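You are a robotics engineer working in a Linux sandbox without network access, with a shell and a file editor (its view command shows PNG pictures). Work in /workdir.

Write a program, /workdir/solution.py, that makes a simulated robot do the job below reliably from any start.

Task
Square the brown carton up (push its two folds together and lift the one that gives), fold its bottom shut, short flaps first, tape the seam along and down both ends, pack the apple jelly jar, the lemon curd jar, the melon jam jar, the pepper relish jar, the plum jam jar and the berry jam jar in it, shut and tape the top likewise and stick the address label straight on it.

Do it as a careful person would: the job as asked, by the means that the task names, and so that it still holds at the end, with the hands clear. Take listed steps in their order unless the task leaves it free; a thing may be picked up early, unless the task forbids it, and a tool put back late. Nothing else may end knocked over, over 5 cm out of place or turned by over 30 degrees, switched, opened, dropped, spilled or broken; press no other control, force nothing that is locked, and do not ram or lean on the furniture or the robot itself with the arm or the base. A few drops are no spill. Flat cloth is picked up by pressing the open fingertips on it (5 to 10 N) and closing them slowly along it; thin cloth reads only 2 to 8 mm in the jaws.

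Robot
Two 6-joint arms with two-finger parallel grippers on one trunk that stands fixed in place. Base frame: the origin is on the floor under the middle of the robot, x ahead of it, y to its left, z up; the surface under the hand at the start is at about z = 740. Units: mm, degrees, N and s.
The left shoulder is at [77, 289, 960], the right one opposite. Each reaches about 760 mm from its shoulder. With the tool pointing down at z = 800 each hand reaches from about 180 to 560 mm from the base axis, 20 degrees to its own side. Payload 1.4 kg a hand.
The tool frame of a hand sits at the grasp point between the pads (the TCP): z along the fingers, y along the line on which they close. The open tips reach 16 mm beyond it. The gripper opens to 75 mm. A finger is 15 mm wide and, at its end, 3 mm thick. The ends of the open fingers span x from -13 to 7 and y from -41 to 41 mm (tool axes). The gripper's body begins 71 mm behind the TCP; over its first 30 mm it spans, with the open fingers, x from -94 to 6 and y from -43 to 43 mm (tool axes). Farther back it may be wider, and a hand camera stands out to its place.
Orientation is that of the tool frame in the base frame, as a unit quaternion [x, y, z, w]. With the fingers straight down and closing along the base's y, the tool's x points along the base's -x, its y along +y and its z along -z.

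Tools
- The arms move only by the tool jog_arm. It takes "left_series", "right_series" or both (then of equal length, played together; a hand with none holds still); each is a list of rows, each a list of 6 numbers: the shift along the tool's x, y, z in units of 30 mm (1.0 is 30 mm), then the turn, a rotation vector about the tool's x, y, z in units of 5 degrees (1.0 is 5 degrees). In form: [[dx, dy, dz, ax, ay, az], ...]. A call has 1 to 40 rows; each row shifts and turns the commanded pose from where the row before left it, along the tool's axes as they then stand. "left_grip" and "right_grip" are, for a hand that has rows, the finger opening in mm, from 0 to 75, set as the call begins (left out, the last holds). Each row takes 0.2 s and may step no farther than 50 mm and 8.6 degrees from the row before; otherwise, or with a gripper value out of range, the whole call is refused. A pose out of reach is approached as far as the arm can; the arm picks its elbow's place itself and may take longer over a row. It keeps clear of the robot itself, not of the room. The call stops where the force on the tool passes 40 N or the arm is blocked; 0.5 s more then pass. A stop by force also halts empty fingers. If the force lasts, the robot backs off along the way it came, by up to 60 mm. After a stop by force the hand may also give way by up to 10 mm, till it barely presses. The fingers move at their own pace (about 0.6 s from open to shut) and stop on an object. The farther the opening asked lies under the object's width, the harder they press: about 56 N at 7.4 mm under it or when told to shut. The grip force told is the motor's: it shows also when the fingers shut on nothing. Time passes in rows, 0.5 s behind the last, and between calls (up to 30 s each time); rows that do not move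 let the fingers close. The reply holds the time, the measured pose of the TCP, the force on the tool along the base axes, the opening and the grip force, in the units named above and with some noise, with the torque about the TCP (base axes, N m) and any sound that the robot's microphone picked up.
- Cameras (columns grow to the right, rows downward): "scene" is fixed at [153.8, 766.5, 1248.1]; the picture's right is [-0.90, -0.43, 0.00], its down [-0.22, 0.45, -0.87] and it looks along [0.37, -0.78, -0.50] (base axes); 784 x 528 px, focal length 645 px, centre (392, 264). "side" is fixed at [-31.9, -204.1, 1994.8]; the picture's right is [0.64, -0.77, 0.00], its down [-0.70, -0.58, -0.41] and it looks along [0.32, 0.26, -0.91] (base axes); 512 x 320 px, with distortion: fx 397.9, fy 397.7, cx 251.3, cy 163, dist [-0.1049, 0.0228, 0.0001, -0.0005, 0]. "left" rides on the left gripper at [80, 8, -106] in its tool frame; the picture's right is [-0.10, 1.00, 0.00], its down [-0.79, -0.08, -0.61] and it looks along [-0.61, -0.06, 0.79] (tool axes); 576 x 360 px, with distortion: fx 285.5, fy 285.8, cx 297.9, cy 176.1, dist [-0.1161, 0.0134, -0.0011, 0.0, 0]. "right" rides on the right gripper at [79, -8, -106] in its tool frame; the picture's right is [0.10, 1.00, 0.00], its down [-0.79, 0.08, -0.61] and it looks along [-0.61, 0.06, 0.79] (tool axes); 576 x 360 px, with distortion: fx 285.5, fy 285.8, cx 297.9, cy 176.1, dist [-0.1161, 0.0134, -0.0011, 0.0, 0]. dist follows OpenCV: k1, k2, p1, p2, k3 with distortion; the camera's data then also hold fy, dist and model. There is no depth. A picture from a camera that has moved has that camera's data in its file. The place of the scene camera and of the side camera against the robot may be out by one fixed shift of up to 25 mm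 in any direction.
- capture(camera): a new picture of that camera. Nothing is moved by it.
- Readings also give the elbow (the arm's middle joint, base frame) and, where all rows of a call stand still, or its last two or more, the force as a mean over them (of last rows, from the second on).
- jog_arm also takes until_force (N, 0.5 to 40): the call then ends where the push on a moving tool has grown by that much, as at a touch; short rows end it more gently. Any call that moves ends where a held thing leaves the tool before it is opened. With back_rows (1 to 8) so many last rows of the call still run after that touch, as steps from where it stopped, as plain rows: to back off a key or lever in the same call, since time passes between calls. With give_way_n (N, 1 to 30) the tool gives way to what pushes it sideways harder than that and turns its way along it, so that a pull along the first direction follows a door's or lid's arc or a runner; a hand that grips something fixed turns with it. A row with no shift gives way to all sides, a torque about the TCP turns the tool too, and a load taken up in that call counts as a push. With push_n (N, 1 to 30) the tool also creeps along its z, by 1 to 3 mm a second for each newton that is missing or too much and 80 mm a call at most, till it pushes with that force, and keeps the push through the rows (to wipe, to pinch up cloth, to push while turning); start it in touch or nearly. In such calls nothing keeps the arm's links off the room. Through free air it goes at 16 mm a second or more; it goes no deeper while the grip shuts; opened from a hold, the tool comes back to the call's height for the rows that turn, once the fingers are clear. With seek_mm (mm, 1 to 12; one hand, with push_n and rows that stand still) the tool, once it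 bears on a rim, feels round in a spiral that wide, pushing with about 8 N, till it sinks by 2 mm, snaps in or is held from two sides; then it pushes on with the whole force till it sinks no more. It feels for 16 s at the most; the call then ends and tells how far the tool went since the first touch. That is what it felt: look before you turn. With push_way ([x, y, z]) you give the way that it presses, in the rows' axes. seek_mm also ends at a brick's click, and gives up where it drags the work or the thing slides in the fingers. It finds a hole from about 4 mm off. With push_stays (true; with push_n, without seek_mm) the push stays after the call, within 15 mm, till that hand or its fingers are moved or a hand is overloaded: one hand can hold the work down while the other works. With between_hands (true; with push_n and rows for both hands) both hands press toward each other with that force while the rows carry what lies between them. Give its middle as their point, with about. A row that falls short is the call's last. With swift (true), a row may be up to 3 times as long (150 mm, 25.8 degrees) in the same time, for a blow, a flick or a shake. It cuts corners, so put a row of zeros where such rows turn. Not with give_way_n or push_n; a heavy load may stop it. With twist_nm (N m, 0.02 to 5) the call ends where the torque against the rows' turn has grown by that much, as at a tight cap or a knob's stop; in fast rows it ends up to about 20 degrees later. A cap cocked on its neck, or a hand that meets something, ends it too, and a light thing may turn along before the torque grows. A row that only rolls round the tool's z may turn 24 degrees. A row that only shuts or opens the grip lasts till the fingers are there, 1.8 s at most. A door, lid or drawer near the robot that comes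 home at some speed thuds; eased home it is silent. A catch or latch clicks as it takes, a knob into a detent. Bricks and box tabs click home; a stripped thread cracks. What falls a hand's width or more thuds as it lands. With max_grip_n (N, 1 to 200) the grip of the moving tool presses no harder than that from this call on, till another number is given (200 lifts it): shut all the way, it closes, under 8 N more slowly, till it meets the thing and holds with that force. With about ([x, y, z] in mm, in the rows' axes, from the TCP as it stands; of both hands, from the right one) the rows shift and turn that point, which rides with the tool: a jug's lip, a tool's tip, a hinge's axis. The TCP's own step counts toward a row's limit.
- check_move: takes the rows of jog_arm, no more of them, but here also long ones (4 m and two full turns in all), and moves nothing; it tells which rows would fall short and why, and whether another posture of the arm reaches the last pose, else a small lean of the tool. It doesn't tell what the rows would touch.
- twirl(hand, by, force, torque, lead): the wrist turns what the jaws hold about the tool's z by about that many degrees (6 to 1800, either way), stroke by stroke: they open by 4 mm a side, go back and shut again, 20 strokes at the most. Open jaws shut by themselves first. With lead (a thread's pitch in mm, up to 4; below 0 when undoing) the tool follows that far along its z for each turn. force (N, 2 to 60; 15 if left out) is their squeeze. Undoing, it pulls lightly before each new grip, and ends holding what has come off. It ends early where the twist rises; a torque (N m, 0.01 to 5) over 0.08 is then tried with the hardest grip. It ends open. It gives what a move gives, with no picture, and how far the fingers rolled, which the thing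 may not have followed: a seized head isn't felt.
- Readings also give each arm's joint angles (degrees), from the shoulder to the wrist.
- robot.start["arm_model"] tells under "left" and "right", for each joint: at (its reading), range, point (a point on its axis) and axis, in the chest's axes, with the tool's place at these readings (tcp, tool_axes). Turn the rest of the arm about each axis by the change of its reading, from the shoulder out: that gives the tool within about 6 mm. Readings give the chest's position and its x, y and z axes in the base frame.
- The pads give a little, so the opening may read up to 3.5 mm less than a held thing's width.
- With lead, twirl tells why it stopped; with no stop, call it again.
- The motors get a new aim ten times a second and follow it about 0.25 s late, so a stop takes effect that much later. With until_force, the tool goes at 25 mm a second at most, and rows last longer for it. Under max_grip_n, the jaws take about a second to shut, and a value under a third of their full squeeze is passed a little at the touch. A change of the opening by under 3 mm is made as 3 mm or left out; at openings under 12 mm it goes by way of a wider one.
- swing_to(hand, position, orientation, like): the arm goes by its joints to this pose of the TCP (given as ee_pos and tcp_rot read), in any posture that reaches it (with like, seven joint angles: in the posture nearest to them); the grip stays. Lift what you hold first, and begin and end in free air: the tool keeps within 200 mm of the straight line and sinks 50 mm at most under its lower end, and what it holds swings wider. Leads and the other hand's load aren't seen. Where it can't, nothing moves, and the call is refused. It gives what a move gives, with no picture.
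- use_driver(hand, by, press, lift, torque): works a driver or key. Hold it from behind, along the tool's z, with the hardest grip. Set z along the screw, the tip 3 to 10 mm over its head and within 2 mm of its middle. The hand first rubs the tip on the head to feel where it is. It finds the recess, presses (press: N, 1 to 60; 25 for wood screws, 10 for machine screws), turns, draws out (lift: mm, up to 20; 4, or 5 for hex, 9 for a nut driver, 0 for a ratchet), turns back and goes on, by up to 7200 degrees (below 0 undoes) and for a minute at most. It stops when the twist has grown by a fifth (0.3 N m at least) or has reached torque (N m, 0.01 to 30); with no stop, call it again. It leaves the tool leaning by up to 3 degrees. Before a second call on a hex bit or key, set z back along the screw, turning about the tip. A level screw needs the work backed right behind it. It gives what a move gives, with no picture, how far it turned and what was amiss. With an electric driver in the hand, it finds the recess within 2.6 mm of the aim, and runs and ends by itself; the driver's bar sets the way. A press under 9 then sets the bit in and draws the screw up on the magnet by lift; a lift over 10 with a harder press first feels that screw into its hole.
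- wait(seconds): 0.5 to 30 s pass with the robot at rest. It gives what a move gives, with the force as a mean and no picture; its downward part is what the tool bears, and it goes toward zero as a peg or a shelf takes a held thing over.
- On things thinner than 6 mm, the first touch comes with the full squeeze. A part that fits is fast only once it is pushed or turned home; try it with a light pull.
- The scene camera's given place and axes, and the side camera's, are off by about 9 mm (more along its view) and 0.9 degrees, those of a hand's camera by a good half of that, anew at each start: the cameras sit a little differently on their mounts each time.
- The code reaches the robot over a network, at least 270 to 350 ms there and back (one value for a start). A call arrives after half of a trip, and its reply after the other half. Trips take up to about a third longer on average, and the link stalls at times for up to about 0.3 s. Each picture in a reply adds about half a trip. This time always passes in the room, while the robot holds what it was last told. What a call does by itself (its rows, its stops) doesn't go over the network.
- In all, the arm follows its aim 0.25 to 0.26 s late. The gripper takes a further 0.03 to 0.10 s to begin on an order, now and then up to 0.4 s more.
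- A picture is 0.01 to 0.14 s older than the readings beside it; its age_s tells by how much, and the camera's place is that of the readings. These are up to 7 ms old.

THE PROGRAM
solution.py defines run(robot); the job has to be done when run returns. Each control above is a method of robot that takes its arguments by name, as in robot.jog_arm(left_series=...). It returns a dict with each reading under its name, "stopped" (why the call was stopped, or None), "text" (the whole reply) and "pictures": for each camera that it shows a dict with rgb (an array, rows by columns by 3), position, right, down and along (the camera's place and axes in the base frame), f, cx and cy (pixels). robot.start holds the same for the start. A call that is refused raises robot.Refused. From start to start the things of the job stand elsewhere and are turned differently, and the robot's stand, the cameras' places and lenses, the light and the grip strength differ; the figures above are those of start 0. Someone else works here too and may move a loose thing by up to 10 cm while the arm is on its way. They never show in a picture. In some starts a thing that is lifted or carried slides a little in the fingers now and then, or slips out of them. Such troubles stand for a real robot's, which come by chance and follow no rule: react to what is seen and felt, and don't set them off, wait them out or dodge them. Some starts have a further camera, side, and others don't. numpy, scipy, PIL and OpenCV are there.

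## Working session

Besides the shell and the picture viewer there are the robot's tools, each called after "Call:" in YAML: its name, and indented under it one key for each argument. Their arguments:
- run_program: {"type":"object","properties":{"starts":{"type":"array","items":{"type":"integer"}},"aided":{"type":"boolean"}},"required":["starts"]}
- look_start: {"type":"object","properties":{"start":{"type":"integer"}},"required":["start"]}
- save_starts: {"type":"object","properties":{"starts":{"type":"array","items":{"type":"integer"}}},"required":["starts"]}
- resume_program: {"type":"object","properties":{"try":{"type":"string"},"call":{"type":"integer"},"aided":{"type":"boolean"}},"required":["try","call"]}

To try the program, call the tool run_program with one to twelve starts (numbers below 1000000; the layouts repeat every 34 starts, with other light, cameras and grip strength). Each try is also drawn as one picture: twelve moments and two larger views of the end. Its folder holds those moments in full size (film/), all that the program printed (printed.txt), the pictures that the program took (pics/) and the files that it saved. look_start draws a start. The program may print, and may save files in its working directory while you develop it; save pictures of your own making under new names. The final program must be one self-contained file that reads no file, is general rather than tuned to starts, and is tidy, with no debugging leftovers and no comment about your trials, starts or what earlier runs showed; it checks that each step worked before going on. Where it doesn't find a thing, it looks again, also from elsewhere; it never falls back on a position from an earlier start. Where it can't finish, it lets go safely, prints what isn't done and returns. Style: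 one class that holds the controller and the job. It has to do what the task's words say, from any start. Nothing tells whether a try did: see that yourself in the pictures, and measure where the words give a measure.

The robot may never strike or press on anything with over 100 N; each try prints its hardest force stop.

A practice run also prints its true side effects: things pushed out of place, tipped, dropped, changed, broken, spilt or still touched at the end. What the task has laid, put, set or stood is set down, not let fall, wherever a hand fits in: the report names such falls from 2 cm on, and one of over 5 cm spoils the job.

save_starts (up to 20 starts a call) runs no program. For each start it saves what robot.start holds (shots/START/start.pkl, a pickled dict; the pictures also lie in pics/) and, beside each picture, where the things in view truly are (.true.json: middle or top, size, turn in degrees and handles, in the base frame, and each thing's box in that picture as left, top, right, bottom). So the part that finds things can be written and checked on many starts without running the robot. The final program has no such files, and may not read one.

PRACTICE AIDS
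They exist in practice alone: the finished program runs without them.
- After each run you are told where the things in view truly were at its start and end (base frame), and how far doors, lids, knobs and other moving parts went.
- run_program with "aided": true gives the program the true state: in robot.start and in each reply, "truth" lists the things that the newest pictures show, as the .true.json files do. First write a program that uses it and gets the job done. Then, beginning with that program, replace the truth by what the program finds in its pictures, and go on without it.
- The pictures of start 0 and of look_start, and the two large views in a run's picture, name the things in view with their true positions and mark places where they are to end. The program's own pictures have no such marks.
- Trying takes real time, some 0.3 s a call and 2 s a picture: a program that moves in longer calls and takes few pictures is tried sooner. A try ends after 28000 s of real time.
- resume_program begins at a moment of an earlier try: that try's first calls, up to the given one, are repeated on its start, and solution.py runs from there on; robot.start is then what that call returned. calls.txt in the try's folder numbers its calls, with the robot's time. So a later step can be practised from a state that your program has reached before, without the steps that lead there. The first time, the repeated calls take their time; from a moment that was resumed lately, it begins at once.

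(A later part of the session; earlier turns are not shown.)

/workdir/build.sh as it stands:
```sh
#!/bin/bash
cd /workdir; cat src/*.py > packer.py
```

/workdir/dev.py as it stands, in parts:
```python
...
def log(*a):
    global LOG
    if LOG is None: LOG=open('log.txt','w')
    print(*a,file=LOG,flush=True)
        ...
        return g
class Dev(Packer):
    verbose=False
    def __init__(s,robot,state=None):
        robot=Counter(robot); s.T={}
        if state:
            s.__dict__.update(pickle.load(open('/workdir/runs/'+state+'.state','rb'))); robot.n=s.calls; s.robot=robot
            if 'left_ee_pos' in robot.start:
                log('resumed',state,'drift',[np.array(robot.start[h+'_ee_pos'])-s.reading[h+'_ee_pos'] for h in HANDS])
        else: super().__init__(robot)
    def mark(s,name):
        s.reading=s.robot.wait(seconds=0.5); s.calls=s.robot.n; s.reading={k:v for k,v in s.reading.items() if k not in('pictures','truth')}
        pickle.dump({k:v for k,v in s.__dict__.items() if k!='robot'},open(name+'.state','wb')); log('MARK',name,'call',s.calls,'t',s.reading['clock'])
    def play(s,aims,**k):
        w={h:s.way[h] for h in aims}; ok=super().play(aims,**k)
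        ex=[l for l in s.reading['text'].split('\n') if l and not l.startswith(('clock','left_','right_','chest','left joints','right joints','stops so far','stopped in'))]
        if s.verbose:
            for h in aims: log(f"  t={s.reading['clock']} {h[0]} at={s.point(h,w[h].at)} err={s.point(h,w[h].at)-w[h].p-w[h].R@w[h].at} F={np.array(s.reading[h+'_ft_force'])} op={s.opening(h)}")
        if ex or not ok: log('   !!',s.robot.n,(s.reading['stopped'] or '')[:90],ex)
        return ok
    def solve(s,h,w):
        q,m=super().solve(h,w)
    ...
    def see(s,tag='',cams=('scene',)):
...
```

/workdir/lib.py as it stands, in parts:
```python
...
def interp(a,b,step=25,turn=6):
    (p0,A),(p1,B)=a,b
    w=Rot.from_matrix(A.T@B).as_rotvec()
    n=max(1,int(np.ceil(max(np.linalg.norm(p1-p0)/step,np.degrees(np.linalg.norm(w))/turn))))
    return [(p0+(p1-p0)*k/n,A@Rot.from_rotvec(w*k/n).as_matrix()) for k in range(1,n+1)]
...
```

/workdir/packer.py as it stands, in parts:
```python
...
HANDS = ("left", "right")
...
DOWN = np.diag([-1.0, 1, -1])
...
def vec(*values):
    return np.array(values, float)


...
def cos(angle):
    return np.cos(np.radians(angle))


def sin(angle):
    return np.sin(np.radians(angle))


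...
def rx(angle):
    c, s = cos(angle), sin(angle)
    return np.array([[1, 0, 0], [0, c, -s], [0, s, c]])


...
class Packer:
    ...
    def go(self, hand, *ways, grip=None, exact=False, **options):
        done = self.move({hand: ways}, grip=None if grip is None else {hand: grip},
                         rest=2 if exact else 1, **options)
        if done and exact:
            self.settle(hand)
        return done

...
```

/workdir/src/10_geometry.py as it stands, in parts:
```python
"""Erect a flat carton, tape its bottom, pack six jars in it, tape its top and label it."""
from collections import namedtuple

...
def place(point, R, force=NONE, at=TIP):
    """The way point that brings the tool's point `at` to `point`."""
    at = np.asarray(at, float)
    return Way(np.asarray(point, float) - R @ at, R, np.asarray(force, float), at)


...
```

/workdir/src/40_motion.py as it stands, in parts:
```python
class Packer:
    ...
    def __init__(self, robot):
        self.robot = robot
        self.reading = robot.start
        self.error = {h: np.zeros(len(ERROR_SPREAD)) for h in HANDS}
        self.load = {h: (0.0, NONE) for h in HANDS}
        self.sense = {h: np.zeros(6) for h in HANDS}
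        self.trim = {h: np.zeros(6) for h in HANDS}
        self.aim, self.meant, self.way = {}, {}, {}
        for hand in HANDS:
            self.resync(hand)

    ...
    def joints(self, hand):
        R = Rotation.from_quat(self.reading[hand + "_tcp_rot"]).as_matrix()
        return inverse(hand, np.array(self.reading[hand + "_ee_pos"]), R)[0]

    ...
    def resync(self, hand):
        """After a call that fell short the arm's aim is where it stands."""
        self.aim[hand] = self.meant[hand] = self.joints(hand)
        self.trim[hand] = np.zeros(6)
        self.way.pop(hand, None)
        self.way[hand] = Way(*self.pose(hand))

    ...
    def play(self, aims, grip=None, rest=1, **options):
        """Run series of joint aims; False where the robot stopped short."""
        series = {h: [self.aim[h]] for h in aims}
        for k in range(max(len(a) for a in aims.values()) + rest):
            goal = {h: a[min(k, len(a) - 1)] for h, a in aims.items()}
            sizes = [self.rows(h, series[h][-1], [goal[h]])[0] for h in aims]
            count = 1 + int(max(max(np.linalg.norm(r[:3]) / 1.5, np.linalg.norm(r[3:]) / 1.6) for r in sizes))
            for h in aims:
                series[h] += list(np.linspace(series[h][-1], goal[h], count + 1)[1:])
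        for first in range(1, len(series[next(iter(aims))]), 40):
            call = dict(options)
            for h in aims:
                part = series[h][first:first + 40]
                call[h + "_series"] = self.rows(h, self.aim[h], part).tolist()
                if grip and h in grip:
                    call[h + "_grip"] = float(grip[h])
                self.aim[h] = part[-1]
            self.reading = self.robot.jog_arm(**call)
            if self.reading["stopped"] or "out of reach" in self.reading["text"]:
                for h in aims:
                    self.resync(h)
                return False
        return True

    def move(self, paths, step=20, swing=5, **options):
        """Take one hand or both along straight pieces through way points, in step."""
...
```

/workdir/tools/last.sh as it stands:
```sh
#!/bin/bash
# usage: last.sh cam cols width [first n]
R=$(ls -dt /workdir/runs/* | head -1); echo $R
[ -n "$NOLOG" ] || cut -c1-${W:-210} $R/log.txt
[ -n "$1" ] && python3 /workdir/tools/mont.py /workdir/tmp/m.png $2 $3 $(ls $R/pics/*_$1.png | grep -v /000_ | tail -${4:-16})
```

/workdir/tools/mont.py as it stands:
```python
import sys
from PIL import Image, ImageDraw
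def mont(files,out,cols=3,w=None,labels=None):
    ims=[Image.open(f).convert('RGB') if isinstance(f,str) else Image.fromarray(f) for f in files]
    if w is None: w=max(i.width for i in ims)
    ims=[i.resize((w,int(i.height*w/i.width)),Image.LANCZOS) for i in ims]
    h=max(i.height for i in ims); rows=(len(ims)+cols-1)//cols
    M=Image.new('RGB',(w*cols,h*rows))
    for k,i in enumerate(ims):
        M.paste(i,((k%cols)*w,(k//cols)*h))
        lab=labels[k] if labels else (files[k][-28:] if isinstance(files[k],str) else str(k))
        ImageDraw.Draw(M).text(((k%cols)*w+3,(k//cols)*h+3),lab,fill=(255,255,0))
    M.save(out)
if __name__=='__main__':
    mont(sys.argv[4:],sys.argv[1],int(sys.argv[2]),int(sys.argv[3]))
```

```bash
cd /workdir; W=130 tools/last.sh scene 4 390 16
```

```text
/workdir/runs/021_start0
[13.8  6.4  3.2]
[0.  0.  0.6]
{'left': np.float64(339.8726359540598), 'right': np.float64(-30.627891241431733)}
  t=14.9 l at=[377.9 340.5 745.2] err=[-2.1  0.6  3.2] F=[-2.9  4.5  0.1] op=0.0
  t=14.9 r at=[375.4 -31.9 736.8] err=[-4.6 -1.3 -4.2] F=[ 4.  -1.2 -1.5] op=0.0
  t=16.6 l at=[379.3 342.1 745.1] err=[-0.7  2.2  3.1] F=[-1.5  7.6  0.8] op=0.0
  t=16.6 r at=[376.3 -33.5 735.9] err=[-3.7 -2.9 -5.1] F=[ 1.6 -6.9 -1.9] op=0.0
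  t=18.3 l at=[380.  343.5 745.1] err=[-0.   3.6  3.1] F=[-2.  11.9 -0.3] op=0.0
  t=18.3 r at=[375.5 -35.9 735.2] err=[-4.5 -5.2 -5.8] F=[  0.3 -11.9  -1.7] op=0.0
  t=20.1 l at=[380.8 345.4 744.8] err=[0.8 5.5 2.8] F=[-1.9 16.   0.9] op=0.0
  t=20.1 r at=[374.7 -38.1 734.5] err=[-5.3 -7.5 -6.5] F=[ -0.4 -16.4  -2. ] op=0.0
  t=21.8 l at=[381.4 347.1 744.7] err=[1.4 7.2 2.7] F=[-1.  19.5  0.1] op=0.0
  t=21.8 r at=[373.6 -40.2 733.6] err=[-6.4 -9.6 -7.4] F=[  1.3 -19.4  -1.5] op=0.0
  t=23.5 l at=[381.9 348.7 744.1] err=[1.9 8.8 2.1] F=[-2.1 22.6  1.5] op=0.0
  t=23.5 r at=[373.  -42.5 733.1] err=[ -7.  -11.8  -7.9] F=[  0.5 -23.2  -2.4] op=0.0
  t=25.7 l at=[378.6 337.2 746.6] err=[-1.4 -2.7  4.6] F=[0.1 3.  0. ] op=0.0
  t=25.7 r at=[378.3 -26.7 738.6] err=[-1.7  4.  -2.4] F=[ 0.8 -2.9 -3. ] op=0.0
   !! 12 stopped in row 4 (right hand): the arm was blocked (hand on something outside); the comman []
  t=28.6 l at=[375.6 346.6 738.7] err=[-4.4 10.  -3.3] F=[-0.1 28.7  2.6] op=0.0
  t=28.6 r at=[375.4 -40.9 773.2] err=[ -4.6 -10.3   1.5] F=[ -1.8 -27.4   3.1] op=0.0
  t=30.5 l at=[373.3 339.4 738.3] err=[-6.7  8.5 -3.7] F=[-0.8 23.1 -1.3] op=0.0
  t=30.5 r at=[389.6 -18.2 820. ] err=[ 9.6 12.5 28.3] F=[ -2.1 -20.7   8.5] op=0.0
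T 20 root=[382.0, 221.0, 742.0] yaw=-86.0 tilt=0 bw=133 lbf=0 ltf=0 lw=48 rbf=0 rtf=0 rw=47
  t=33.4 l at=[364.5 261.6 752.5] err=[-15.5 -51.2  10.5] F=[ 3.3  2.1 -0.4] op=0.0
  t=33.4 r at=[389.9  25.  856.5] err=[ 9.9 55.7 30.6] F=[ 1.   0.  -1.1] op=0.0
T 35 bw=89 fbf=1 lbf=0 ltf=1 lw=91 rbf=0 rtf=0 rw=91
  t=36.2 l at=[369.6 258.6 748.9] err=[-10.4 -27.7   6.9] F=[-1.5  0.4  2.4] op=0.0
  t=36.2 r at=[381.2  -3.8 861.3] err=[ 1.2 26.9  6.9] F=[-1.1 -0.6 -2.5] op=0.0
T 50 root=[371.0, 143.0, 742.0] yaw=-90.0 tilt=0 bw=104 lbf=0 ltf=1 lw=76 rbf=0 rtf=0 rw=76
MARK open50 call 20 t 38.1
T ('at', 50) root=[371.0, 142.0, 742.0] yaw=-90.0 tilt=0 bw=108 lbf=0 ltf=1 lw=72 rbf=0 rtf=0 rw=72
T rel root=[371.0, 142.0, 742.0] yaw=-90.0 tilt=0 fbf=1 lbf=0 ltf=1 lw=56 rbf=0 rtf=0 rw=56
T ('at', 70) btf=-1 bw=104 lbf=0 ltf=1 lw=76 rbf=0 rtf=0 rw=76
T rel root=[370.0, 112.0, 742.0] yaw=-90.0 tilt=0 fbf=1 lbf=0 ltf=1 lw=56 rbf=0 rtf=0 rw=56
T ('at', 90) root=[369.0, 65.0, 748.0] yaw=-90.0 tilt=3 bw=81 lbf=0 ltf=1 lw=99 rbf=0 rtf=0 rw=99
T rel fbf=1 ftf=0 lbf=0 ltf=1 lw=71 rbf=0 rtf=0 rw=71
T ('at', 90) root=[369.0, 61.0, 757.0] yaw=-90.0 tilt=8 bw=83 lbf=0 ltf=1 lw=97 rbf=0 rtf=0 rw=97
T waited root=[369.0, 61.0, 759.0] yaw=-89.0 tilt=9 bw=83 lbf=0 ltf=1 lw=97 rbf=0 rtf=0 rw=97
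T rel fbf=1 ftf=0 lbf=0 ltf=1 lw=73 rbf=0 rtf=0 rw=73
T ('at', 105) root=[373.0, 71.0, 771.0] yaw=-91.0 tilt=16 bw=76 lbf=0 ltf=2 lw=104 rbf=0 rtf=0 rw=104
T rel root=[375.0, 68.0, 742.0] yaw=-90.0 tilt=0 bw=115 lbf=0 ltf=1 lw=65 rbf=0 rtf=0 rw=65
T ('at', 118) root=[374.0, 73.0, 762.0] yaw=-90.0 tilt=11 bw=68 lbf=0 ltf=2 lw=112 rbf=0 rtf=0 rw=112
T rel root=[370.0, 69.0, 742.0] yaw=-90.0 tilt=0 bw=116 lbf=0 ltf=1 lw=64 rbf=0 rtf=0 rw=64
```

View /workdir/tmp/m.png

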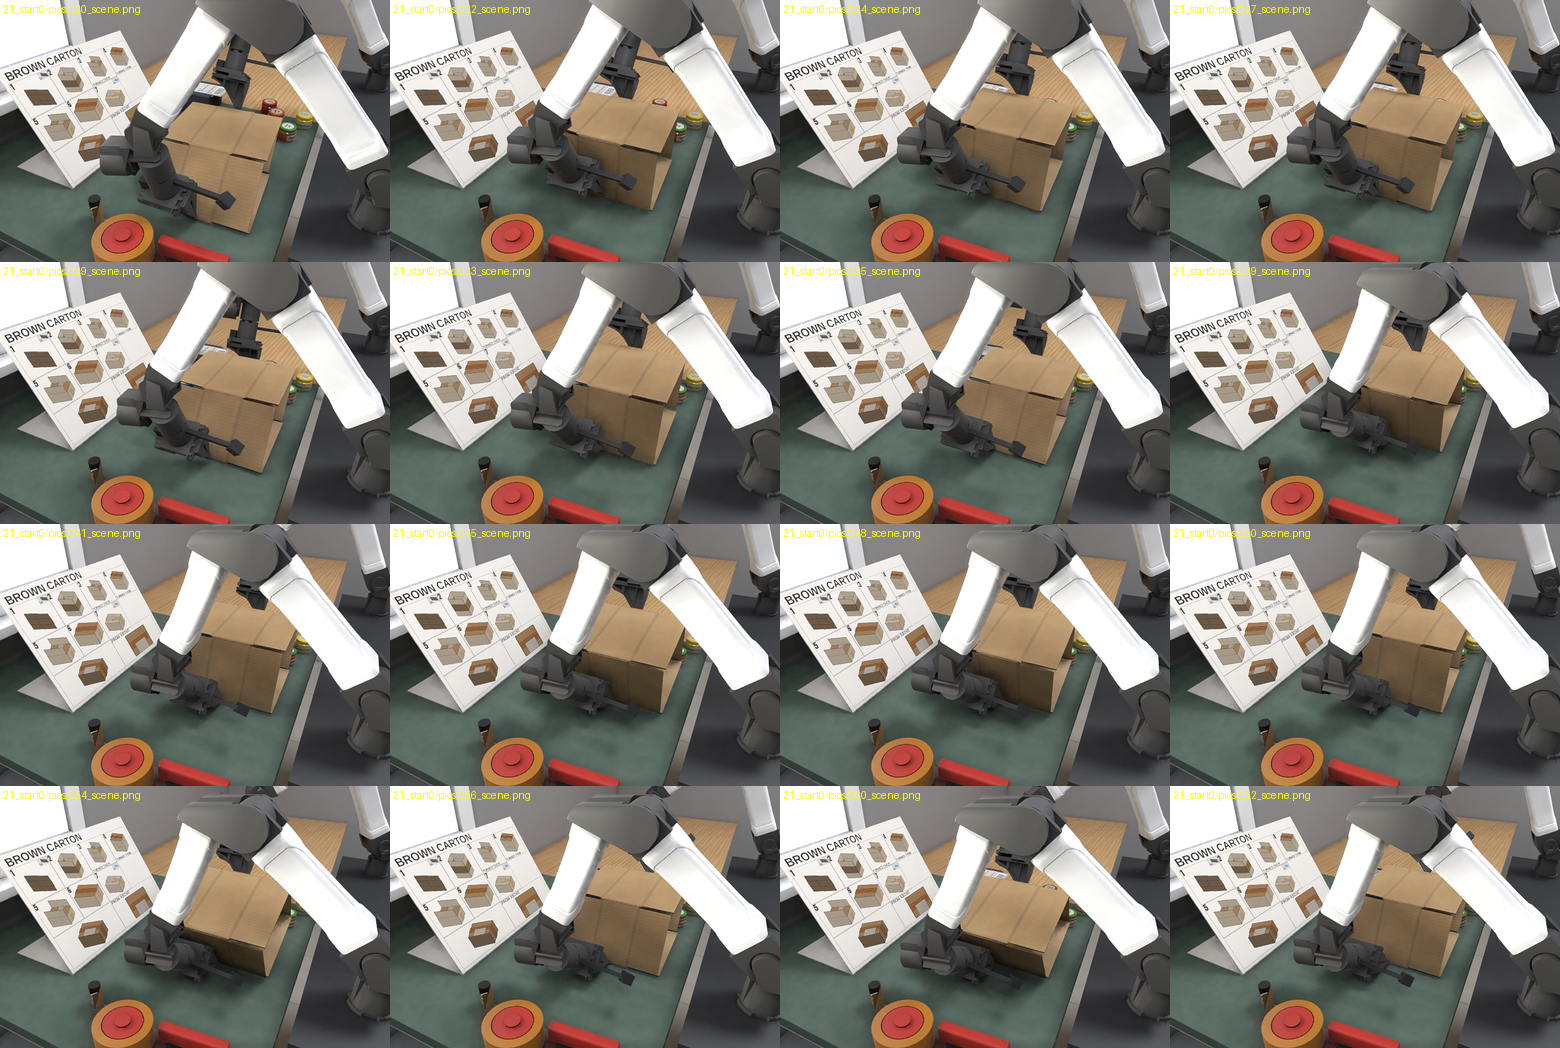

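```bash
cd /workdir; cat > solution.py <<'E'
import sys; sys.path.insert(0,'/workdir')
from dev import *
def run(robot):
    d=Dev(robot,'021_start0/open50'); L,R=HANDS; x=375
    d.go(R,place([x,-110,850],rx(50)@DOWN),grip=40,step=10); d.see('free')
    d.go(L,place([x,240,744],rx(-35)@DOWN),step=5); d.see('slid')
    B=d.T['brown carton']['centre'][1]-105
    def at(th,F=(0,0),out=0):
        c=vec(x,B-150*cos(th),744+150*sin(th)); z=vec(0,cos(th/2),-sin(th/2))
        return place(c+z*(18/np.tan(np.radians(th/2))-3-out),rx(90-th/2)@DOWN,[0,F[0],F[1]])
    def push(th): return at(th,(3*sin(th)+np.interp(th,[60,90,120],[0,0,0]),3*cos(th)-np.interp(th,[60,85],[0,9])))
    now=d.T['brown carton left wall']['now']
    d.go(R,at(now,out=70),at(now),step=8)
    for top in (90,110,130,150,165):
        d.go(R,*[push(t) for t in np.linspace(now,90,5)],step=8)
        if top==90: d.go(L,place([x,360,850],rx(-35)@DOWN))
        d.go(R,*[push(t) for t in np.linspace(90,top,6)],step=8); d.see(('at',top)); log(d.reading['right_ft_force'])
        if top==90: d.go(L,place([x,300,780],rx(-35)@DOWN),place([x,B+218,744],rx(-35)@DOWN))
        low=max(top-62,45)
        d.go(R,*[at(t) for t in np.linspace(top,low,6)],at(low,out=60),step=8); d.see('free')
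        now=d.T['brown carton left wall']['now']; B=d.T['brown carton']['centre'][1]-105
        if top==150: robot.wait(seconds=20); d.see('waited'); d.mark('square')
        d.go(R,at(now,out=60),at(now),step=8)
        if top<130:
            d.go(L,place([x,300,780],rx(-35)@DOWN),place([x,B+218,744],rx(-35)@DOWN))
            d.go(R,*[push(t) for t in np.linspace(now,90,5)],step=8); now=90
            d.go(L,place([x,300,780],rx(-35)@DOWN),place([x,400,900],rx(-35)@DOWN))
E
```

```text
(no output)
```

Call:
resume_program:
  try: "021_start0"
  call: 20
  aided: true

```text
start 0: the program ran to its end; ended at 188 s after 46 calls; force stops 1, the hardest at 40 N; side effects: parcel gun on the floor; picture: runs/022_start0/film.png
truly, at the start (base frame, mm): brown carton middle [380.0, 230.0, 742.0], turned -90.0 degrees; apple jelly jar middle [265.0, -85.0, 761.0], turned -99.0 degrees; brown carton inside top [335.0, 230.0, 818.0], turned -90.0 degrees; lemon curd jar middle [234.0, -181.0, 761.0], turned -174.0 degrees; melon jam jar middle [347.0, -85.0, 761.0], turned -81.0 degrees; pepper relish jar middle [356.0, -225.0, 761.0], turned -9.0 degrees; plum jam jar middle [450.0, -66.0, 761.0], turned -143.0 degrees; berry jam jar middle [552.0, 11.0, 761.0], turned 52.0 degrees; address label middle [550.0, -160.0, 815.0], turned -90.0 degrees; brown carton back bottom flap middle [291.0, 80.0, 751.0], turned to 0.0 degrees (shut 90.0, open 0.0); brown carton back wall middle [380.0, 80.0, 751.0], turned to 178.0 degrees (shut 90.0, open 0.0); brown carton right bottom flap middle [295.0, 50.0, 744.0], turned to -0.0 degrees (shut 90.0, open 0.0); brown carton right wall middle [380.0, 50.0, 744.0], turned to 2.0 degrees (shut 90.0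, open 0.0); brown carton front bottom flap middle [291.0, 230.0, 742.0], turned to 0.0 degrees (shut 90.0, open 0.0); brown carton back top flap middle [469.0, 80.0, 751.0], turned to 0.0 degrees (shut 90.0, open 0.0); brown carton left bottom flap middle [295.0, 260.0, 748.0], turned to 0.0 degrees (shut 90.0, open 0.0)
truly, at the end (base frame, mm): apple jelly jar middle [265.0, -85.0, 761.0], turned -99.0 degrees; brown carton inside top [263.0, 487.0, 818.0], turned -98.0 degrees; lemon curd jar middle [234.0, -181.0, 761.0], turned -174.0 degrees; melon jam jar middle [317.0, -163.0, 761.0], turned -80.0 degrees; pepper relish jar middle [356.0, -225.0, 761.0], turned -9.0 degrees; plum jam jar middle [450.0, -66.0, 761.0], turned -143.0 degrees; berry jam jar middle [552.0, 11.0, 761.0], turned 52.0 degrees; address label middle [550.0, -160.0, 815.0], turned -90.0 degrees; brown carton right wall middle [281.0, 304.0, 759.0], turned to 13.5 degrees (shut 90.0, open 0.0); brown carton right top flap middle [365.0, 291.0, 759.0], turned to 0.1 degrees (shut 90.0, open 0.0); brown carton back wall middle [286.0, 336.0, 781.0], turned to 166.5 degrees (shut 90.0, open 0.0); brown carton back top flap middle [374.0, 323.0, 781.0], turned to -0.6 degrees (shut 90.0, open 0.0); brown carton right bottom flap middle [197.0, 316.0, 759.0], turned to 0.0 degrees (shut 90.0, open 0.0); brown carton left top flap middle [396.0, 500.0, 763.0], turned to 0.3 degrees (shut 90.0, open 0.0); brown carton back bottom flap middle [198.0, 349.0, 780.0], turned to 0.6 degrees (shut 90.0, open 0.0); brown carton front top flap middle [395.0, 467.0, 742.0], turned to 0.3 degrees (shut 90.0, open 0.0)
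truly, parts that move: brown carton back bottom flap turns from 90 (shut) to 0 (open) degrees: 0 at the start, 0 to 1.6 on the way, 0.6 at the end; brown carton back wall turns from 90 (shut) to 0 (open) degrees: 178 at the start, 88.8 to 178 on the way, 166.5 at the end; brown carton right bottom flap turns from 90 (shut) to 0 (open) degrees: -0 at the start, -0.6 to 0.1 on the way, 0 at the end; brown carton right wall turns from 90 (shut) to 0 (open) degrees: 2 at the start, 2 to 91.2 on the way, 13.5 at the end; brown carton front bottom flap turns from 90 (shut) to 0 (open) degrees: 0 at the start, 0 to 0.8 on the way, 0.8 at the end; brown carton back top flap turns from 90 (shut) to 0 (open) degrees: 0 at the start, -1.1 to 0 on the way, -0.6 at the end; brown carton left bottom flap turns from 90 (shut) to 0 (open) degrees: 0 at the start, 0 to 0 on the way, 0 at the end; brown carton left wall turns from 90 (shut) to 0 (open) degrees: 2 at the start, 2 to 91.2 on the way, 13.5 at the end
```

```bash
cd /workdir; W=130 tools/last.sh scene 4 390 12
```

```text
/workdir/runs/022_start0
resumed 021_start0/open50 drift [array([ 0. ,  0.1, -0.1]), array([ 0.1, -0.1, -0.4])]
  t=41.0 r at=[ 374.4 -107.8  847.1] err=[-0.6  2.2 -2.9] F=[0.5 0.2 0.6] op=39.9
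T free root=[371.0, 141.0, 742.0] yaw=-90.0 tilt=0 fbf=1 lbf=0 ltf=1 lw=56 rbf=0 rtf=0 rw=56
  t=44.5 l at=[372.8 234.5 749.7] err=[-2.2 -5.5  5.7] F=[-0.3  2.6  4.1] op=0.0
T slid root=[371.0, 126.0, 742.0] yaw=-90.0 tilt=0 bw=134 lbf=0 ltf=1 lw=46 rbf=0 rtf=0 rw=46
  t=48.8 r at=[371.2 -46.3 840.1] err=[-3.8  0.3  2.8] F=[-0.4 -4.7  4.2] op=40.3
  t=53.5 r at=[375.8  36.7 885.3] err=[0.8 5.1 1.9] F=[-3.3 -4.4  7.4] op=40.6
  t=56.4 l at=[375.1 355.3 850.4] err=[ 0.1 -4.7  0.4] F=[-1.6 -1.2 -1.9] op=0.0
  t=58.6 r at=[375.5  37.1 885.2] err=[0.5 5.5 1.8] F=[-4.3 -3.4  8. ] op=40.6
T ('at', 90) bbf=0 btf=-1 bw=90 lw=90 rbf=0 rtf=0 rw=90
[-4.3, -3.4, 8.0]
  t=62.1 l at=[370.4 241.5 746.6] err=[-4.6  2.5  2.6] F=[-0.8  4.9  4.2] op=0.0
  t=64.7 r at=[373.1  19.3 878.1] err=[ -1.9 122.4  20.6] F=[0.5 0.  0.7] op=39.3
   !! 31 stopped in row 6 (right hand): the held thing left the tool; the commanded pose is now the []
T free bbf=0 bw=93 lbf=0 ltf=1 lw=87 rbf=0 rtf=0 rw=87
  t=69.7 r at=[373.   22.3 884.1] err=[-2.  -1.8  1.3] F=[ 0.1 -1.9  2.5] op=39.3
  t=72.4 l at=[377.5 242.  749.2] err=[2.5 3.  5.2] F=[0.2 0.4 1.9] op=0.0
  t=75.1 r at=[362.3  18.3 846.9] err=[-12.7 -13.3 -36.5] F=[-5.3 -3.  -1.4] op=39.3
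  t=78.6 l at=[380.  400.7 908.2] err=[5.  0.7 8.2] F=[-3.4 -3.5 -0.6] op=0.0
  t=80.7 r at=[362.4  18.5 847. ] err=[-12.6 -13.1 -36.4] F=[-3.8 -2.3  1.1] op=39.3
  t=84.0 r at=[363.3  59.7 838.4] err=[-11.7 -18.1 -38.7] F=[-4.1 -2.5  0.4] op=39.3
T ('at', 110) root=[375.0, 165.0, 742.0] yaw=-92.0 tilt=0 bbf=0 btf=-1 bw=150 lw=30 rbf=0 rtf=0 rw=30
[-4.1, -2.5, 0.4]
  t=92.3 r at=[ 374.8 -101.5  862.4] err=[-0.2 -1.5 -2.2] F=[ 0.4  0.  -2.5] op=39.3
T free root=[374.0, 166.0, 742.0] yaw=-91.0 tilt=0 bbf=0 btf=-1 bw=146 rbf=0 rtf=0 rw=34
  t=97.3 r at=[376.1  -7.7 808.1] err=[ 1.1 -0.5  5. ] F=[-1.9 -2.1  3.2] op=39.3
  t=100.6 l at=[377.7 283.  750.9] err=[2.7 4.  6.9] F=[0.1 1.6 1.9] op=0.0
  t=106.7 r at=[387.1  47.9 892.2] err=[ 12.1 -23.7   8.8] F=[ -2.5 -18.8  13.6] op=43.6
  t=110.1 l at=[378.  401.8 909.3] err=[3.  1.8 9.3] F=[-4.4 -3.7 -1.9] op=0.0
  t=112.3 r at=[370.   64.3 858.4] err=[ -5.   -7.3 -25. ] F=[ 1.1 -1.4  2.9] op=40.9
  t=116.6 r at=[372.4 163.8 834.2] err=[ -2.6   4.1 -19.9] F=[-5.8 -8.7  3.2] op=42.2
T ('at', 130) bbf=0 btf=-1 bw=178 ltf=0 lw=2 rbf=0 rtf=0 rw=2
[-5.8, -8.7, 3.2]
  t=119.8 r at=[371.  144.7 854.4] err=[ -4. 170. -49.] F=[-3.  -2.4 -1.3] op=40.3
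   !! 49 stopped in row 7 (right hand): the held thing left the tool; the commanded pose is now the []
T free root=[365.0, 351.0, 742.0] yaw=-90.0 tilt=0 bbf=0 btf=-1 bw=148 lw=32 rbf=0 rtf=0 rw=32
  t=125.1 r at=[377.8 179.1 813.1] err=[2.8 2.7 6.6] F=[-4.1 -3.4  3.2] op=40.3
  t=131.4 r at=[367.7 242.2 831.3] err=[ -7.3 -14.4 -52.1] F=[-5.9 -8.1 -0.2] op=40.6
   !! 52  ['heard: thud, thud']
   UNREACH right [372.  259.8 894.4] [51.6 77.5 13.9 55.2 65.6 61.4] -12
  t=136.7 r at=[295.4 247.8 786. ] err=[ -79.6 -128.6  -31.2] F=[ 0.1 -2.1  4.4] op=43.9
T ('at', 150) bbf=0 btf=-1 bw=178 ftf=0 ltf=0 lw=2 rbf=0 rtf=0 rw=2
[0.1, -2.1, 4.4]
   UNREACH right [372.  372.2 832.7] [60.5 81.7 13.8 72.6 82.7 63.4] -183
  t=139.9 r at=[309.6 239.7 813.4] err=[ -65.4   30.8 -111.3] F=[-0.5  0.1 -2.5] op=40.3
   !! 55 stopped in row 9 (right hand): the held thing left the tool; the commanded pose is now the []
T free bbf=2 btf=-1 bw=160 ftf=0 ltf=0 lw=20 rbf=-1 rtf=0 rw=20
T waited bbf=2 btf=-1 bw=160 ftf=0 ltf=0 lw=20 rbf=-1 rtf=0 rw=20
MARK square call 58 t 163.3
  t=169.4 r at=[404.7 216.4 777.4] err=[29.7 14.2 -0.9] F=[3.2 1.4 0. ] op=39.9
  t=175.5 r at=[365.1 241.9 828.5] err=[ -9.9 -14.7 -54.9] F=[-0.8 -1.7  1. ] op=40.3
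   UNREACH right [372.  259.8 894.1] [51.6 77.5 13.9 55.2 65.6 61.4] -12
  t=181.6 r at=[291.  206.7 743.9] err=[ -84.  -184.1  -39.5] F=[ 0.6 -1.8  8.3] op=40.3
   !! 61  ["right hand out of reach, approached as far as the arm can: row 26 (row 26: the arm would meet the robot's body; short 
T ('at', 165) bbf=1 btf=-1 bw=172 ftf=0 ltf=0 lw=8 rbf=0 rtf=0 rw=8
[0.6, -1.8, 8.3]
   UNREACH right [290.6 211.4 761.1] [61.1 85.5 13.5 72.4 87.5 64.3] -13
  t=183.5 r at=[288.8 206.4 740.3] err=[ -86.2  -43.  -187.9] F=[ 0.2 -3.   8.2] op=40.3
   !! 63  ["right hand out of reach, approached as far as the arm can: row 1 (row 1: the arm would meet the robot's body; short by
T free bbf=1 btf=-1 bw=172 ftf=0 ltf=0 lw=8 rbf=0 rtf=0 rw=8
   UNREACH right [372.  318.6 749.6] [ 51.8 111.6  13.6 -29.8  51.6  88.8] -8
  t=187.5 r at=[305.8 208.1 757.1] err=[ -69.2 -133.9    9.2] F=[0.8 0.6 1.2] op=39.9
   !! 65 stopped in row 13 (right hand): the force on the tool passed its limit at 40 N (the readin []
```

```bash
cd /workdir; python3 - <<'E'
s=open('dev.py').read()
s=s.replace("        return ok\n","        if not ok and s.strict and not k.get('until_force'): s.see('ABORT'); raise Abort()\n        return ok\n")
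s=s.replace("class Dev(Packer):\n    verbose=False","class Abort(Exception): pass\ndef safe(f):\n    def run(robot):\n        try: f(robot)\n        except Abort: pass\n    return run\nclass Dev(Packer):\n    verbose=False; strict=True")
open('dev.py','w').write(s)
E
cat > solution.py <<'E'
import sys; sys.path.insert(0,'/workdir')
from dev import *
@safe
def run(robot):
    d=Dev(robot,'021_start0/open50'); L,R=HANDS; x=375; d.verbose=False
    d.go(R,place([x,-110,850],rx(50)@DOWN),grip=40,step=10); d.see('free')
    B=d.T['brown carton']['centre'][1]-105
    def at(th,F=(0,0),out=0):
        c=vec(x,B-150*cos(th),744+150*sin(th)); z=vec(0,cos(th/2),-sin(th/2))
        return place(c+z*(18/np.tan(np.radians(th/2))-3-out),rx(90-th/2)@DOWN,[0,F[0],F[1]])
    def push(th): return at(th,(3*sin(th),3*cos(th)-np.interp(th,[60,85],[0,8])))
    now=d.T['brown carton left wall']['now']
    for top in (110,125,140,155):
        d.go(R,at(now,out=70),at(now),step=8,grip=40)
        d.go(R,*[push(t) for t in np.linspace(now,90,5)],step=8)
        if top==110: d.go(L,place([x,320,800],rx(-35)@DOWN),place([x,420,950],rx(-35)@DOWN))
        d.go(R,*[push(t) for t in np.linspace(90,top,6)],step=8); d.see(('at',top)); log(d.reading['right_ft_force'])
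        low=max(top-50,60)
        d.go(R,*[at(t) for t in np.linspace(top,low,6)],at(low,out=70),step=8,grip=46); d.see('free')
        now=d.T['brown carton right wall']['now']; B=d.T['brown carton']['centre'][1]-105
    robot.wait(seconds=20); d.see('waited'); d.mark('square')
E
```

```text
(no output)
```

Call:
resume_program:
  try: "021_start0"
  call: 20
  aided: true

```text
start 0: the program ran to its end; ended at 57 s after 7 calls; force stops 0; side effects: parcel right is still touched; parcel back is still touched; picture: runs/023_start0/film.png
truly, at the start (base frame, mm): brown carton middle [380.0, 230.0, 742.0], turned -90.0 degrees; apple jelly jar middle [265.0, -85.0, 761.0], turned -99.0 degrees; brown carton inside top [335.0, 230.0, 818.0], turned -90.0 degrees; lemon curd jar middle [234.0, -181.0, 761.0], turned -174.0 degrees; melon jam jar middle [347.0, -85.0, 761.0], turned -81.0 degrees; pepper relish jar middle [356.0, -225.0, 761.0], turned -9.0 degrees; plum jam jar middle [450.0, -66.0, 761.0], turned -143.0 degrees; berry jam jar middle [552.0, 11.0, 761.0], turned 52.0 degrees; address label middle [550.0, -160.0, 815.0], turned -90.0 degrees; brown carton back bottom flap middle [291.0, 80.0, 751.0], turned to 0.0 degrees (shut 90.0, open 0.0); brown carton back wall middle [380.0, 80.0, 751.0], turned to 178.0 degrees (shut 90.0, open 0.0); brown carton right bottom flap middle [295.0, 50.0, 744.0], turned to -0.0 degrees (shut 90.0, open 0.0); brown carton right wall middle [380.0, 50.0, 744.0], turned to 2.0 degrees (shut 90.0, open 0.0); brown carton front bottom flap middle [291.0, 230.0, 742.0], turned to 0.0 degrees (shut 90.0, open 0.0); brown carton back top flap middle [469.0, 80.0, 751.0], turned to 0.0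 degrees (shut 90.0, open 0.0); brown carton left bottom flap middle [295.0, 260.0, 748.0], turned to 0.0 degrees (shut 90.0, open 0.0)
truly, at the end (base frame, mm): brown carton middle [372.0, 142.0, 742.0], turned -89.0 degrees; apple jelly jar middle [265.0, -85.0, 761.0], turned -99.0 degrees; lemon curd jar middle [234.0, -181.0, 761.0], turned -174.0 degrees; melon jam jar middle [317.0, -163.0, 761.0], turned -80.0 degrees; pepper relish jar middle [356.0, -225.0, 761.0], turned -9.0 degrees; plum jam jar middle [450.0, -66.0, 761.0], turned -143.0 degrees; berry jam jar middle [552.0, 11.0, 761.0], turned 52.0 degrees; address label middle [550.0, -160.0, 815.0], turned -90.0 degrees; brown carton right wall middle [373.0, 56.0, 816.0], turned to 105.7 degrees (shut 90.0, open 0.0); brown carton back wall middle [372.0, 183.0, 890.0], turned to 74.3 degrees (shut 90.0, open 0.0); brown carton right bottom flap middle [288.0, 55.0, 816.0], turned to 0.1 degrees (shut 90.0, open 0.0); brown carton right top flap middle [458.0, 57.0, 816.0], turned to 0.0 degrees (shut 90.0, open 0.0); brown carton back bottom flap middle [283.0, 182.0, 890.0], turned to 0.0 degrees (shut 90.0, open 0.0); brown carton back top flap middle [460.0, 184.0, 891.0], turned to -1.1 degrees (shut 90.0, open 0.0); brown carton front bottom flap middle [283.0, 141.0, 742.0], turned to 0.8 degrees (shut 90.0, open 0.0); red tape gun middle [404.0, 452.0, 769.0], turned 5.0 degrees
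truly, parts that move: brown carton back bottom flap turns from 90 (shut) to 0 (open) degrees: 0 at the start, 0 to 0 on the way, 0 at the end; brown carton back wall turns from 90 (shut) to 0 (open) degrees: 178 at the start, 74.3 to 178 on the way, 74.3 at the end; brown carton right bottom flap turns from 90 (shut) to 0 (open) degrees: -0 at the start, -0 to 0.1 on the way, 0.1 at the end; brown carton right wall turns from 90 (shut) to 0 (open) degrees: 2 at the start, 2 to 105.7 on the way, 105.7 at the end; brown carton front bottom flap turns from 90 (shut) to 0 (open) degrees: 0 at the start, 0 to 0.8 on the way, 0.8 at the end; brown carton back top flap turns from 90 (shut) to 0 (open) degrees: 0 at the start, -1.2 to 0 on the way, -1.1 at the end; brown carton left bottom flap turns from 90 (shut) to 0 (open) degrees: 0 at the start, 0 to 0 on the way, 0 at the end; brown carton left wall turns from 90 (shut) to 0 (open) degrees: 76 at the start, 56.3 to 92.4 on the way, 92.4 at the end
```

```bash
cd /workdir; W=130 tools/last.sh scene 4 390 12
```

```text
/workdir/runs/023_start0
resumed 021_start0/open50 drift [array([ 0. ,  0.1, -0.1]), array([ 0.1, -0.1, -0.4])]
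T free root=[371.0, 141.0, 742.0] yaw=-90.0 tilt=0 fbf=1 ftf=0 lbf=0 ltf=1 lw=56 rbf=0 rtf=0 rw=56
   UNREACH left [372.  419.2 948.1] [-31.7  35.6  71.6  90.8  60.7 -35.6] -3
   !! 26 stopped in row 8 (right hand): the held thing left the tool; the commanded pose is now the []
T ABORT root=[372.0, 142.0, 742.0] yaw=-89.0 tilt=0 bbf=0 btf=-1 bw=74 fbf=1 rbf=0 rtf=0 rw=106
```

```bash
cd /workdir; python3 - <<'E'
s=open('src/40_motion.py').read()
old=s[s.index("            if self.reading[\"stopped\"] or \"out of reach\""):s.index("        return True\n\n    def move")]
new='''            why = self.reading["stopped"] or ""
            if "held thing left" in why and not self.holding:
                left = first + int(re.search(r"row (\\d+)", why)[1]) - 1
                self.aim.update({h: self.joints(h) for h in aims})
                return self.play({h: series[h][left:] for h in aims}, grip, 0, **options)
            if why or "out of reach" in self.reading["text"]:
                for h in aims:
                    self.resync(h)
                return False
'''
s=s.replace(old,new).replace("        self.aim, self.meant, self.way = {}, {}, {}\n","        self.holding = None\n        self.aim, self.meant, self.way = {}, {}, {}\n")
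open('src/40_motion.py','w').write(s)
s=open('src/10_geometry.py').read().replace("from collections","import re\nfrom collections"); open('src/10_geometry.py','w').write(s)
s=open('dev.py').read().replace("def play(s,aims,**k):","def play(s,aims,*a,**k):").replace("super().play(aims,**k)","super().play(aims,*a,**k)").replace("verbose=False; strict=True","verbose=False; strict=True; holding=None"); open('dev.py','w').write(s)
E
./build.sh; sed -i 's/place(\[x,420,950\]/place([x,400,880]/' solution.py
```

```text
(no output)
```

Call:
resume_program:
  try: "021_start0"
  call: 20
  aided: true

```text
start 0: the program ran to its end; ended at 159 s after 31 calls; force stops 0; side effects: parcel gun on the floor; picture: runs/024_start0/film.png
truly, at the start (base frame, mm): brown carton middle [380.0, 230.0, 742.0], turned -90.0 degrees; apple jelly jar middle [265.0, -85.0, 761.0], turned -99.0 degrees; brown carton inside top [335.0, 230.0, 818.0], turned -90.0 degrees; lemon curd jar middle [234.0, -181.0, 761.0], turned -174.0 degrees; melon jam jar middle [347.0, -85.0, 761.0], turned -81.0 degrees; pepper relish jar middle [356.0, -225.0, 761.0], turned -9.0 degrees; plum jam jar middle [450.0, -66.0, 761.0], turned -143.0 degrees; berry jam jar middle [552.0, 11.0, 761.0], turned 52.0 degrees; address label middle [550.0, -160.0, 815.0], turned -90.0 degrees; brown carton back bottom flap middle [291.0, 80.0, 751.0], turned to 0.0 degrees (shut 90.0, open 0.0); brown carton back wall middle [380.0, 80.0, 751.0], turned to 178.0 degrees (shut 90.0, open 0.0); brown carton right bottom flap middle [295.0, 50.0, 744.0], turned to -0.0 degrees (shut 90.0, open 0.0); brown carton right wall middle [380.0, 50.0, 744.0], turned to 2.0 degrees (shut 90.0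, open 0.0); brown carton front bottom flap middle [291.0, 230.0, 742.0], turned to 0.0 degrees (shut 90.0, open 0.0); brown carton back top flap middle [469.0, 80.0, 751.0], turned to 0.0 degrees (shut 90.0, open 0.0); brown carton left bottom flap middle [295.0, 260.0, 748.0], turned to 0.0 degrees (shut 90.0, open 0.0)
truly, at the end (base frame, mm): brown carton middle [389.0, 446.0, 742.0], turned -111.0 degrees; apple jelly jar middle [265.0, -85.0, 761.0], turned -99.0 degrees; brown carton inside top [347.0, 462.0, 818.0], turned -111.0 degrees; lemon curd jar middle [234.0, -181.0, 761.0], turned -174.0 degrees; melon jam jar middle [317.0, -163.0, 761.0], turned -80.0 degrees; pepper relish jar middle [356.0, -225.0, 761.0], turned -9.0 degrees; plum jam jar middle [450.0, -66.0, 761.0], turned -143.0 degrees; berry jam jar middle [552.0, 11.0, 761.0], turned 52.0 degrees; address label middle [550.0, -160.0, 815.0], turned -90.0 degrees; brown carton back wall middle [338.0, 313.0, 792.0], turned to 162.1 degrees (shut 90.0, open 0.0); brown carton left wall middle [401.0, 478.0, 769.0], turned to 17.9 degrees (shut 90.0, open 0.0); brown carton back bottom flap middle [255.0, 344.0, 792.0], turned to 0.1 degrees (shut 90.0, open 0.0); brown carton left bottom flap middle [322.0, 508.0, 769.0], turned to 0.1 degrees (shut 90.0, open 0.0); brown carton back top flap middle [421.0, 281.0, 792.0], turned to -0.9 degrees (shut 90.0, open 0.0); brown carton left top flap middle [481.0, 448.0, 768.0], turned to 0.2 degrees (shut 90.0, open 0.0); brown carton front bottom flap middle [306.0, 478.0, 742.0], turned to 0.3 degrees (shut 90.0, open 0.0)
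truly, parts that move: brown carton back bottom flap turns from 90 (shut) to 0 (open) degrees: 0 at the start, 0 to 0.1 on the way, 0.1 at the end; brown carton back wall turns from 90 (shut) to 0 (open) degrees: 178 at the start, 64.4 to 178 on the way, 162.1 at the end; brown carton right bottom flap turns from 90 (shut) to 0 (open) degrees: -0 at the start, -0 to 0.1 on the way, 0 at the end; brown carton right wall turns from 90 (shut) to 0 (open) degrees: 2 at the start, 2 to 115.6 on the way, 6.1 at the end; brown carton front bottom flap turns from 90 (shut) to 0 (open) degrees: 0 at the start, 0 to 0.8 on the way, 0.3 at the end; brown carton back top flap turns from 90 (shut) to 0 (open) degrees: 0 at the start, -1.2 to 0 on the way, -0.9 at the end; brown carton left bottom flap turns from 90 (shut) to 0 (open) degrees: 0 at the start, 0 to 1.4 on the way, 0.1 at the end; brown carton left wall turns from 90 (shut) to 0 (open) degrees: 76 at the start, 6.1 to 115.6 on the way, 17.9 at the end
```

```bash
cd /workdir; W=130 tools/last.sh scene 4 390 12
```

```text
/workdir/runs/024_start0
resumed 021_start0/open50 drift [array([ 0. ,  0.1, -0.1]), array([ 0.1, -0.1, -0.4])]
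T free root=[371.0, 141.0, 742.0] yaw=-90.0 tilt=0 fbf=1 ftf=0 lbf=0 ltf=1 lw=56 rbf=0 rtf=0 rw=56
T ('at', 110) root=[372.0, 142.0, 742.0] yaw=-89.0 tilt=0 bbf=0 btf=-1 bw=64 lw=116 rbf=0 rtf=0 rw=116
[-3.1, -2.1, 6.5]
T free root=[372.0, 146.0, 742.0] yaw=-89.0 tilt=0 bbf=0 btf=-1 bw=121 lw=59 rbf=0 rtf=0 rw=59
T ('at', 125) root=[374.0, 323.0, 742.0] yaw=-92.0 tilt=0 bbf=0 btf=-1 bw=150 lw=30 rbf=0 rtf=0 rw=30
[-5.5, -7.3, 1.3]
T free root=[374.0, 322.0, 742.0] yaw=-92.0 tilt=0 bw=136 fbf=1 ftf=0 lbf=1 ltf=1 lw=44
   UNREACH right [372.  240.5 894.7] [50.7 74.3 18.5 55.8 66.1 59.8] -3
T ('at', 140) root=[355.0, 365.0, 742.0] yaw=-93.0 tilt=0 bw=112 lbf=1 ltf=1 lw=68 rbf=0 rtf=1 rw=68
[-0.4, -5.2, 2.4]
   UNREACH right [372.  327.6 852.1] [58.1 79.7 13.8 70.5 79.6 61.7] -131
T free root=[367.0, 354.0, 770.0] yaw=-83.0 tilt=16 bw=128 lbf=1 ltf=1 lw=52 rbf=0 rtf=1 rw=52
   !! 44  ['heard: thud']
   UNREACH right [372.  256.2 894.5] [51.2 77.6 13.9 53.7 64.6 61.6] -5
T ('at', 155) root=[386.0, 445.0, 753.0] yaw=-109.0 tilt=6 bbf=0 btf=-1 bw=174 lw=6 rbf=0 rtf=1 rw=6
[0.6, -3.0, 5.1]
   UNREACH right [372.  381.7 822. ] [61.1 82.5 13.7 73.8 84.  63.8] -199
T free root=[389.0, 446.0, 742.0] yaw=-111.0 tilt=0 bbf=0 btf=-1 bw=162 lbf=0 ltf=0 lw=18 rtf=1
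T waited root=[389.0, 446.0, 742.0] yaw=-111.0 tilt=0 bbf=0 btf=-1 bw=162 fbf=0 lbf=0 ltf=0 lw=18
MARK square call 50 t 159.0
```

```bash
cd /workdir; cat > solution.py <<'E'
import sys; sys.path.insert(0,'/workdir')
from dev import *
@safe
def run(robot):
    d=Dev(robot,'021_start0/open50'); L,R=HANDS; x=375; d.verbose=False
    d.go(R,place([x,-110,850],rx(50)@DOWN),grip=40,step=10); d.see('free')
    B=d.T['brown carton']['centre'][1]-105
    def at(th,F=(0,0),out=0):
        c=vec(x,B-150*cos(th),744+150*sin(th)); z=vec(0,cos(th/2),-sin(th/2))
        return place(c+z*(18/np.tan(np.radians(th/2))-3-out),rx(90-th/2)@DOWN,[0,F[0],F[1]])
    def push(th): return at(th,(3*sin(th),3*cos(th)-np.interp(th,[60,85,110,150],[0,8,8,2])))
    now=d.T['brown carton left wall']['now']
    for top,hold in ((140,0),(140,30),(160,0),(160,30)):
        if now<65 and top>140 or hold and now<65: d.go(L,place([x,B+260,790],rx(-35)@DOWN),place([x,B+222,746],rx(-35)@DOWN))
        d.go(R,at(now,out=70),at(now),step=8,grip=40)
        d.go(R,*[push(t) for t in np.linspace(now,90,5)],step=8)
        if now<65: d.go(L,place([x,320,800],rx(-35)@DOWN),place([x,450,880],rx(-20)@DOWN))
        d.go(R,*[push(t) for t in np.linspace(90,top,6)],step=8); d.see(('at',top)); log(d.reading['right_ft_force'])
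        if hold: robot.wait(seconds=hold)
        low=55
        d.go(R,*[at(t) for t in np.linspace(top,low,6)],at(low,out=70),step=8,grip=46); d.see('free')
        now=d.T['brown carton right wall']['now']; B=d.T['brown carton']['centre'][1]-105
        if B>80: return
    robot.wait(seconds=20); d.see('waited'); d.mark('square')
E
```

```text
(no output)
```

Call:
resume_program:
  try: "021_start0"
  call: 20
  aided: true

```text
start 0: the program ran to its end; ended at 234 s after 42 calls; force stops 0; side effects: none; picture: runs/025_start0/film.png
truly, at the start (base frame, mm): brown carton middle [380.0, 230.0, 742.0], turned -90.0 degrees; apple jelly jar middle [265.0, -85.0, 761.0], turned -99.0 degrees; brown carton inside top [335.0, 230.0, 818.0], turned -90.0 degrees; lemon curd jar middle [234.0, -181.0, 761.0], turned -174.0 degrees; melon jam jar middle [347.0, -85.0, 761.0], turned -81.0 degrees; pepper relish jar middle [356.0, -225.0, 761.0], turned -9.0 degrees; plum jam jar middle [450.0, -66.0, 761.0], turned -143.0 degrees; berry jam jar middle [552.0, 11.0, 761.0], turned 52.0 degrees; address label middle [550.0, -160.0, 815.0], turned -90.0 degrees; brown carton back bottom flap middle [291.0, 80.0, 751.0], turned to 0.0 degrees (shut 90.0, open 0.0); brown carton back wall middle [380.0, 80.0, 751.0], turned to 178.0 degrees (shut 90.0, open 0.0); brown carton right bottom flap middle [295.0, 50.0, 744.0], turned to -0.0 degrees (shut 90.0, open 0.0); brown carton right wall middle [380.0, 50.0, 744.0], turned to 2.0 degrees (shut 90.0, open 0.0); brown carton front bottom flap middle [291.0, 230.0, 742.0], turned to 0.0 degrees (shut 90.0, open 0.0); brown carton back top flap middle [469.0, 80.0, 751.0], turned to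 0.0 degrees (shut 90.0, open 0.0); brown carton left bottom flap middle [295.0, 260.0, 748.0], turned to 0.0 degrees (shut 90.0, open 0.0)
truly, at the end (base frame, mm): brown carton middle [397.0, 185.0, 742.0], turned -87.0 degrees; apple jelly jar middle [265.0, -85.0, 761.0], turned -99.0 degrees; brown carton inside top [352.0, 183.0, 818.0], turned -87.0 degrees; lemon curd jar middle [234.0, -181.0, 761.0], turned -174.0 degrees; melon jam jar middle [317.0, -163.0, 761.0], turned -80.0 degrees; pepper relish jar middle [356.0, -225.0, 761.0], turned -9.0 degrees; plum jam jar middle [450.0, -66.0, 761.0], turned -143.0 degrees; berry jam jar middle [552.0, 11.0, 761.0], turned 52.0 degrees; address label middle [550.0, -160.0, 815.0], turned -90.0 degrees; brown carton right top flap middle [487.0, 85.0, 819.0], turned to 0.0 degrees (shut 90.0, open 0.0); brown carton right wall middle [402.0, 81.0, 819.0], turned to 92.4 degrees (shut 90.0, open 0.0); red tape gun middle [404.0, 452.0, 769.0], turned 5.0 degrees; brown carton right bottom flap middle [317.0, 77.0, 819.0], turned to 0.1 degrees (shut 90.0, open 0.0); brown carton left wall middle [392.0, 295.0, 819.0], turned to 92.4 degrees (shut 90.0, open 0.0); brown carton left bottom flap middle [307.0, 291.0, 819.0], turned to -0.0 degrees (shut 90.0, open 0.0); brown carton back top flap middle [485.0, 195.0, 896.0], turned to -0.9 degrees (shut 90.0, open 0.0)
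truly, parts that move: brown carton back bottom flap turns from 90 (shut) to 0 (open) degrees: 0 at the start, 0 to 0 on the way, 0 at the end; brown carton back wall turns from 90 (shut) to 0 (open) degrees: 178 at the start, 45 to 178 on the way, 45 at the end; brown carton right bottom flap turns from 90 (shut) to 0 (open) degrees: -0 at the start, -0 to 0.1 on the way, 0.1 at the end; brown carton right wall turns from 90 (shut) to 0 (open) degrees: 2 at the start, 2 to 135 on the way, 92.4 at the end; brown carton front bottom flap turns from 90 (shut) to 0 (open) degrees: 0 at the start, 0 to 0.8 on the way, 0.7 at the end; brown carton back top flap turns from 90 (shut) to 0 (open) degrees: 0 at the start, -1.2 to 0 on the way, -0.9 at the end; brown carton left bottom flap turns from 90 (shut) to 0 (open) degrees: 0 at the start, 0 to 0 on the way, -0 at the end; brown carton left wall turns from 90 (shut) to 0 (open) degrees: 76 at the start, 56.3 to 135 on the way, 92.4 at the end
```

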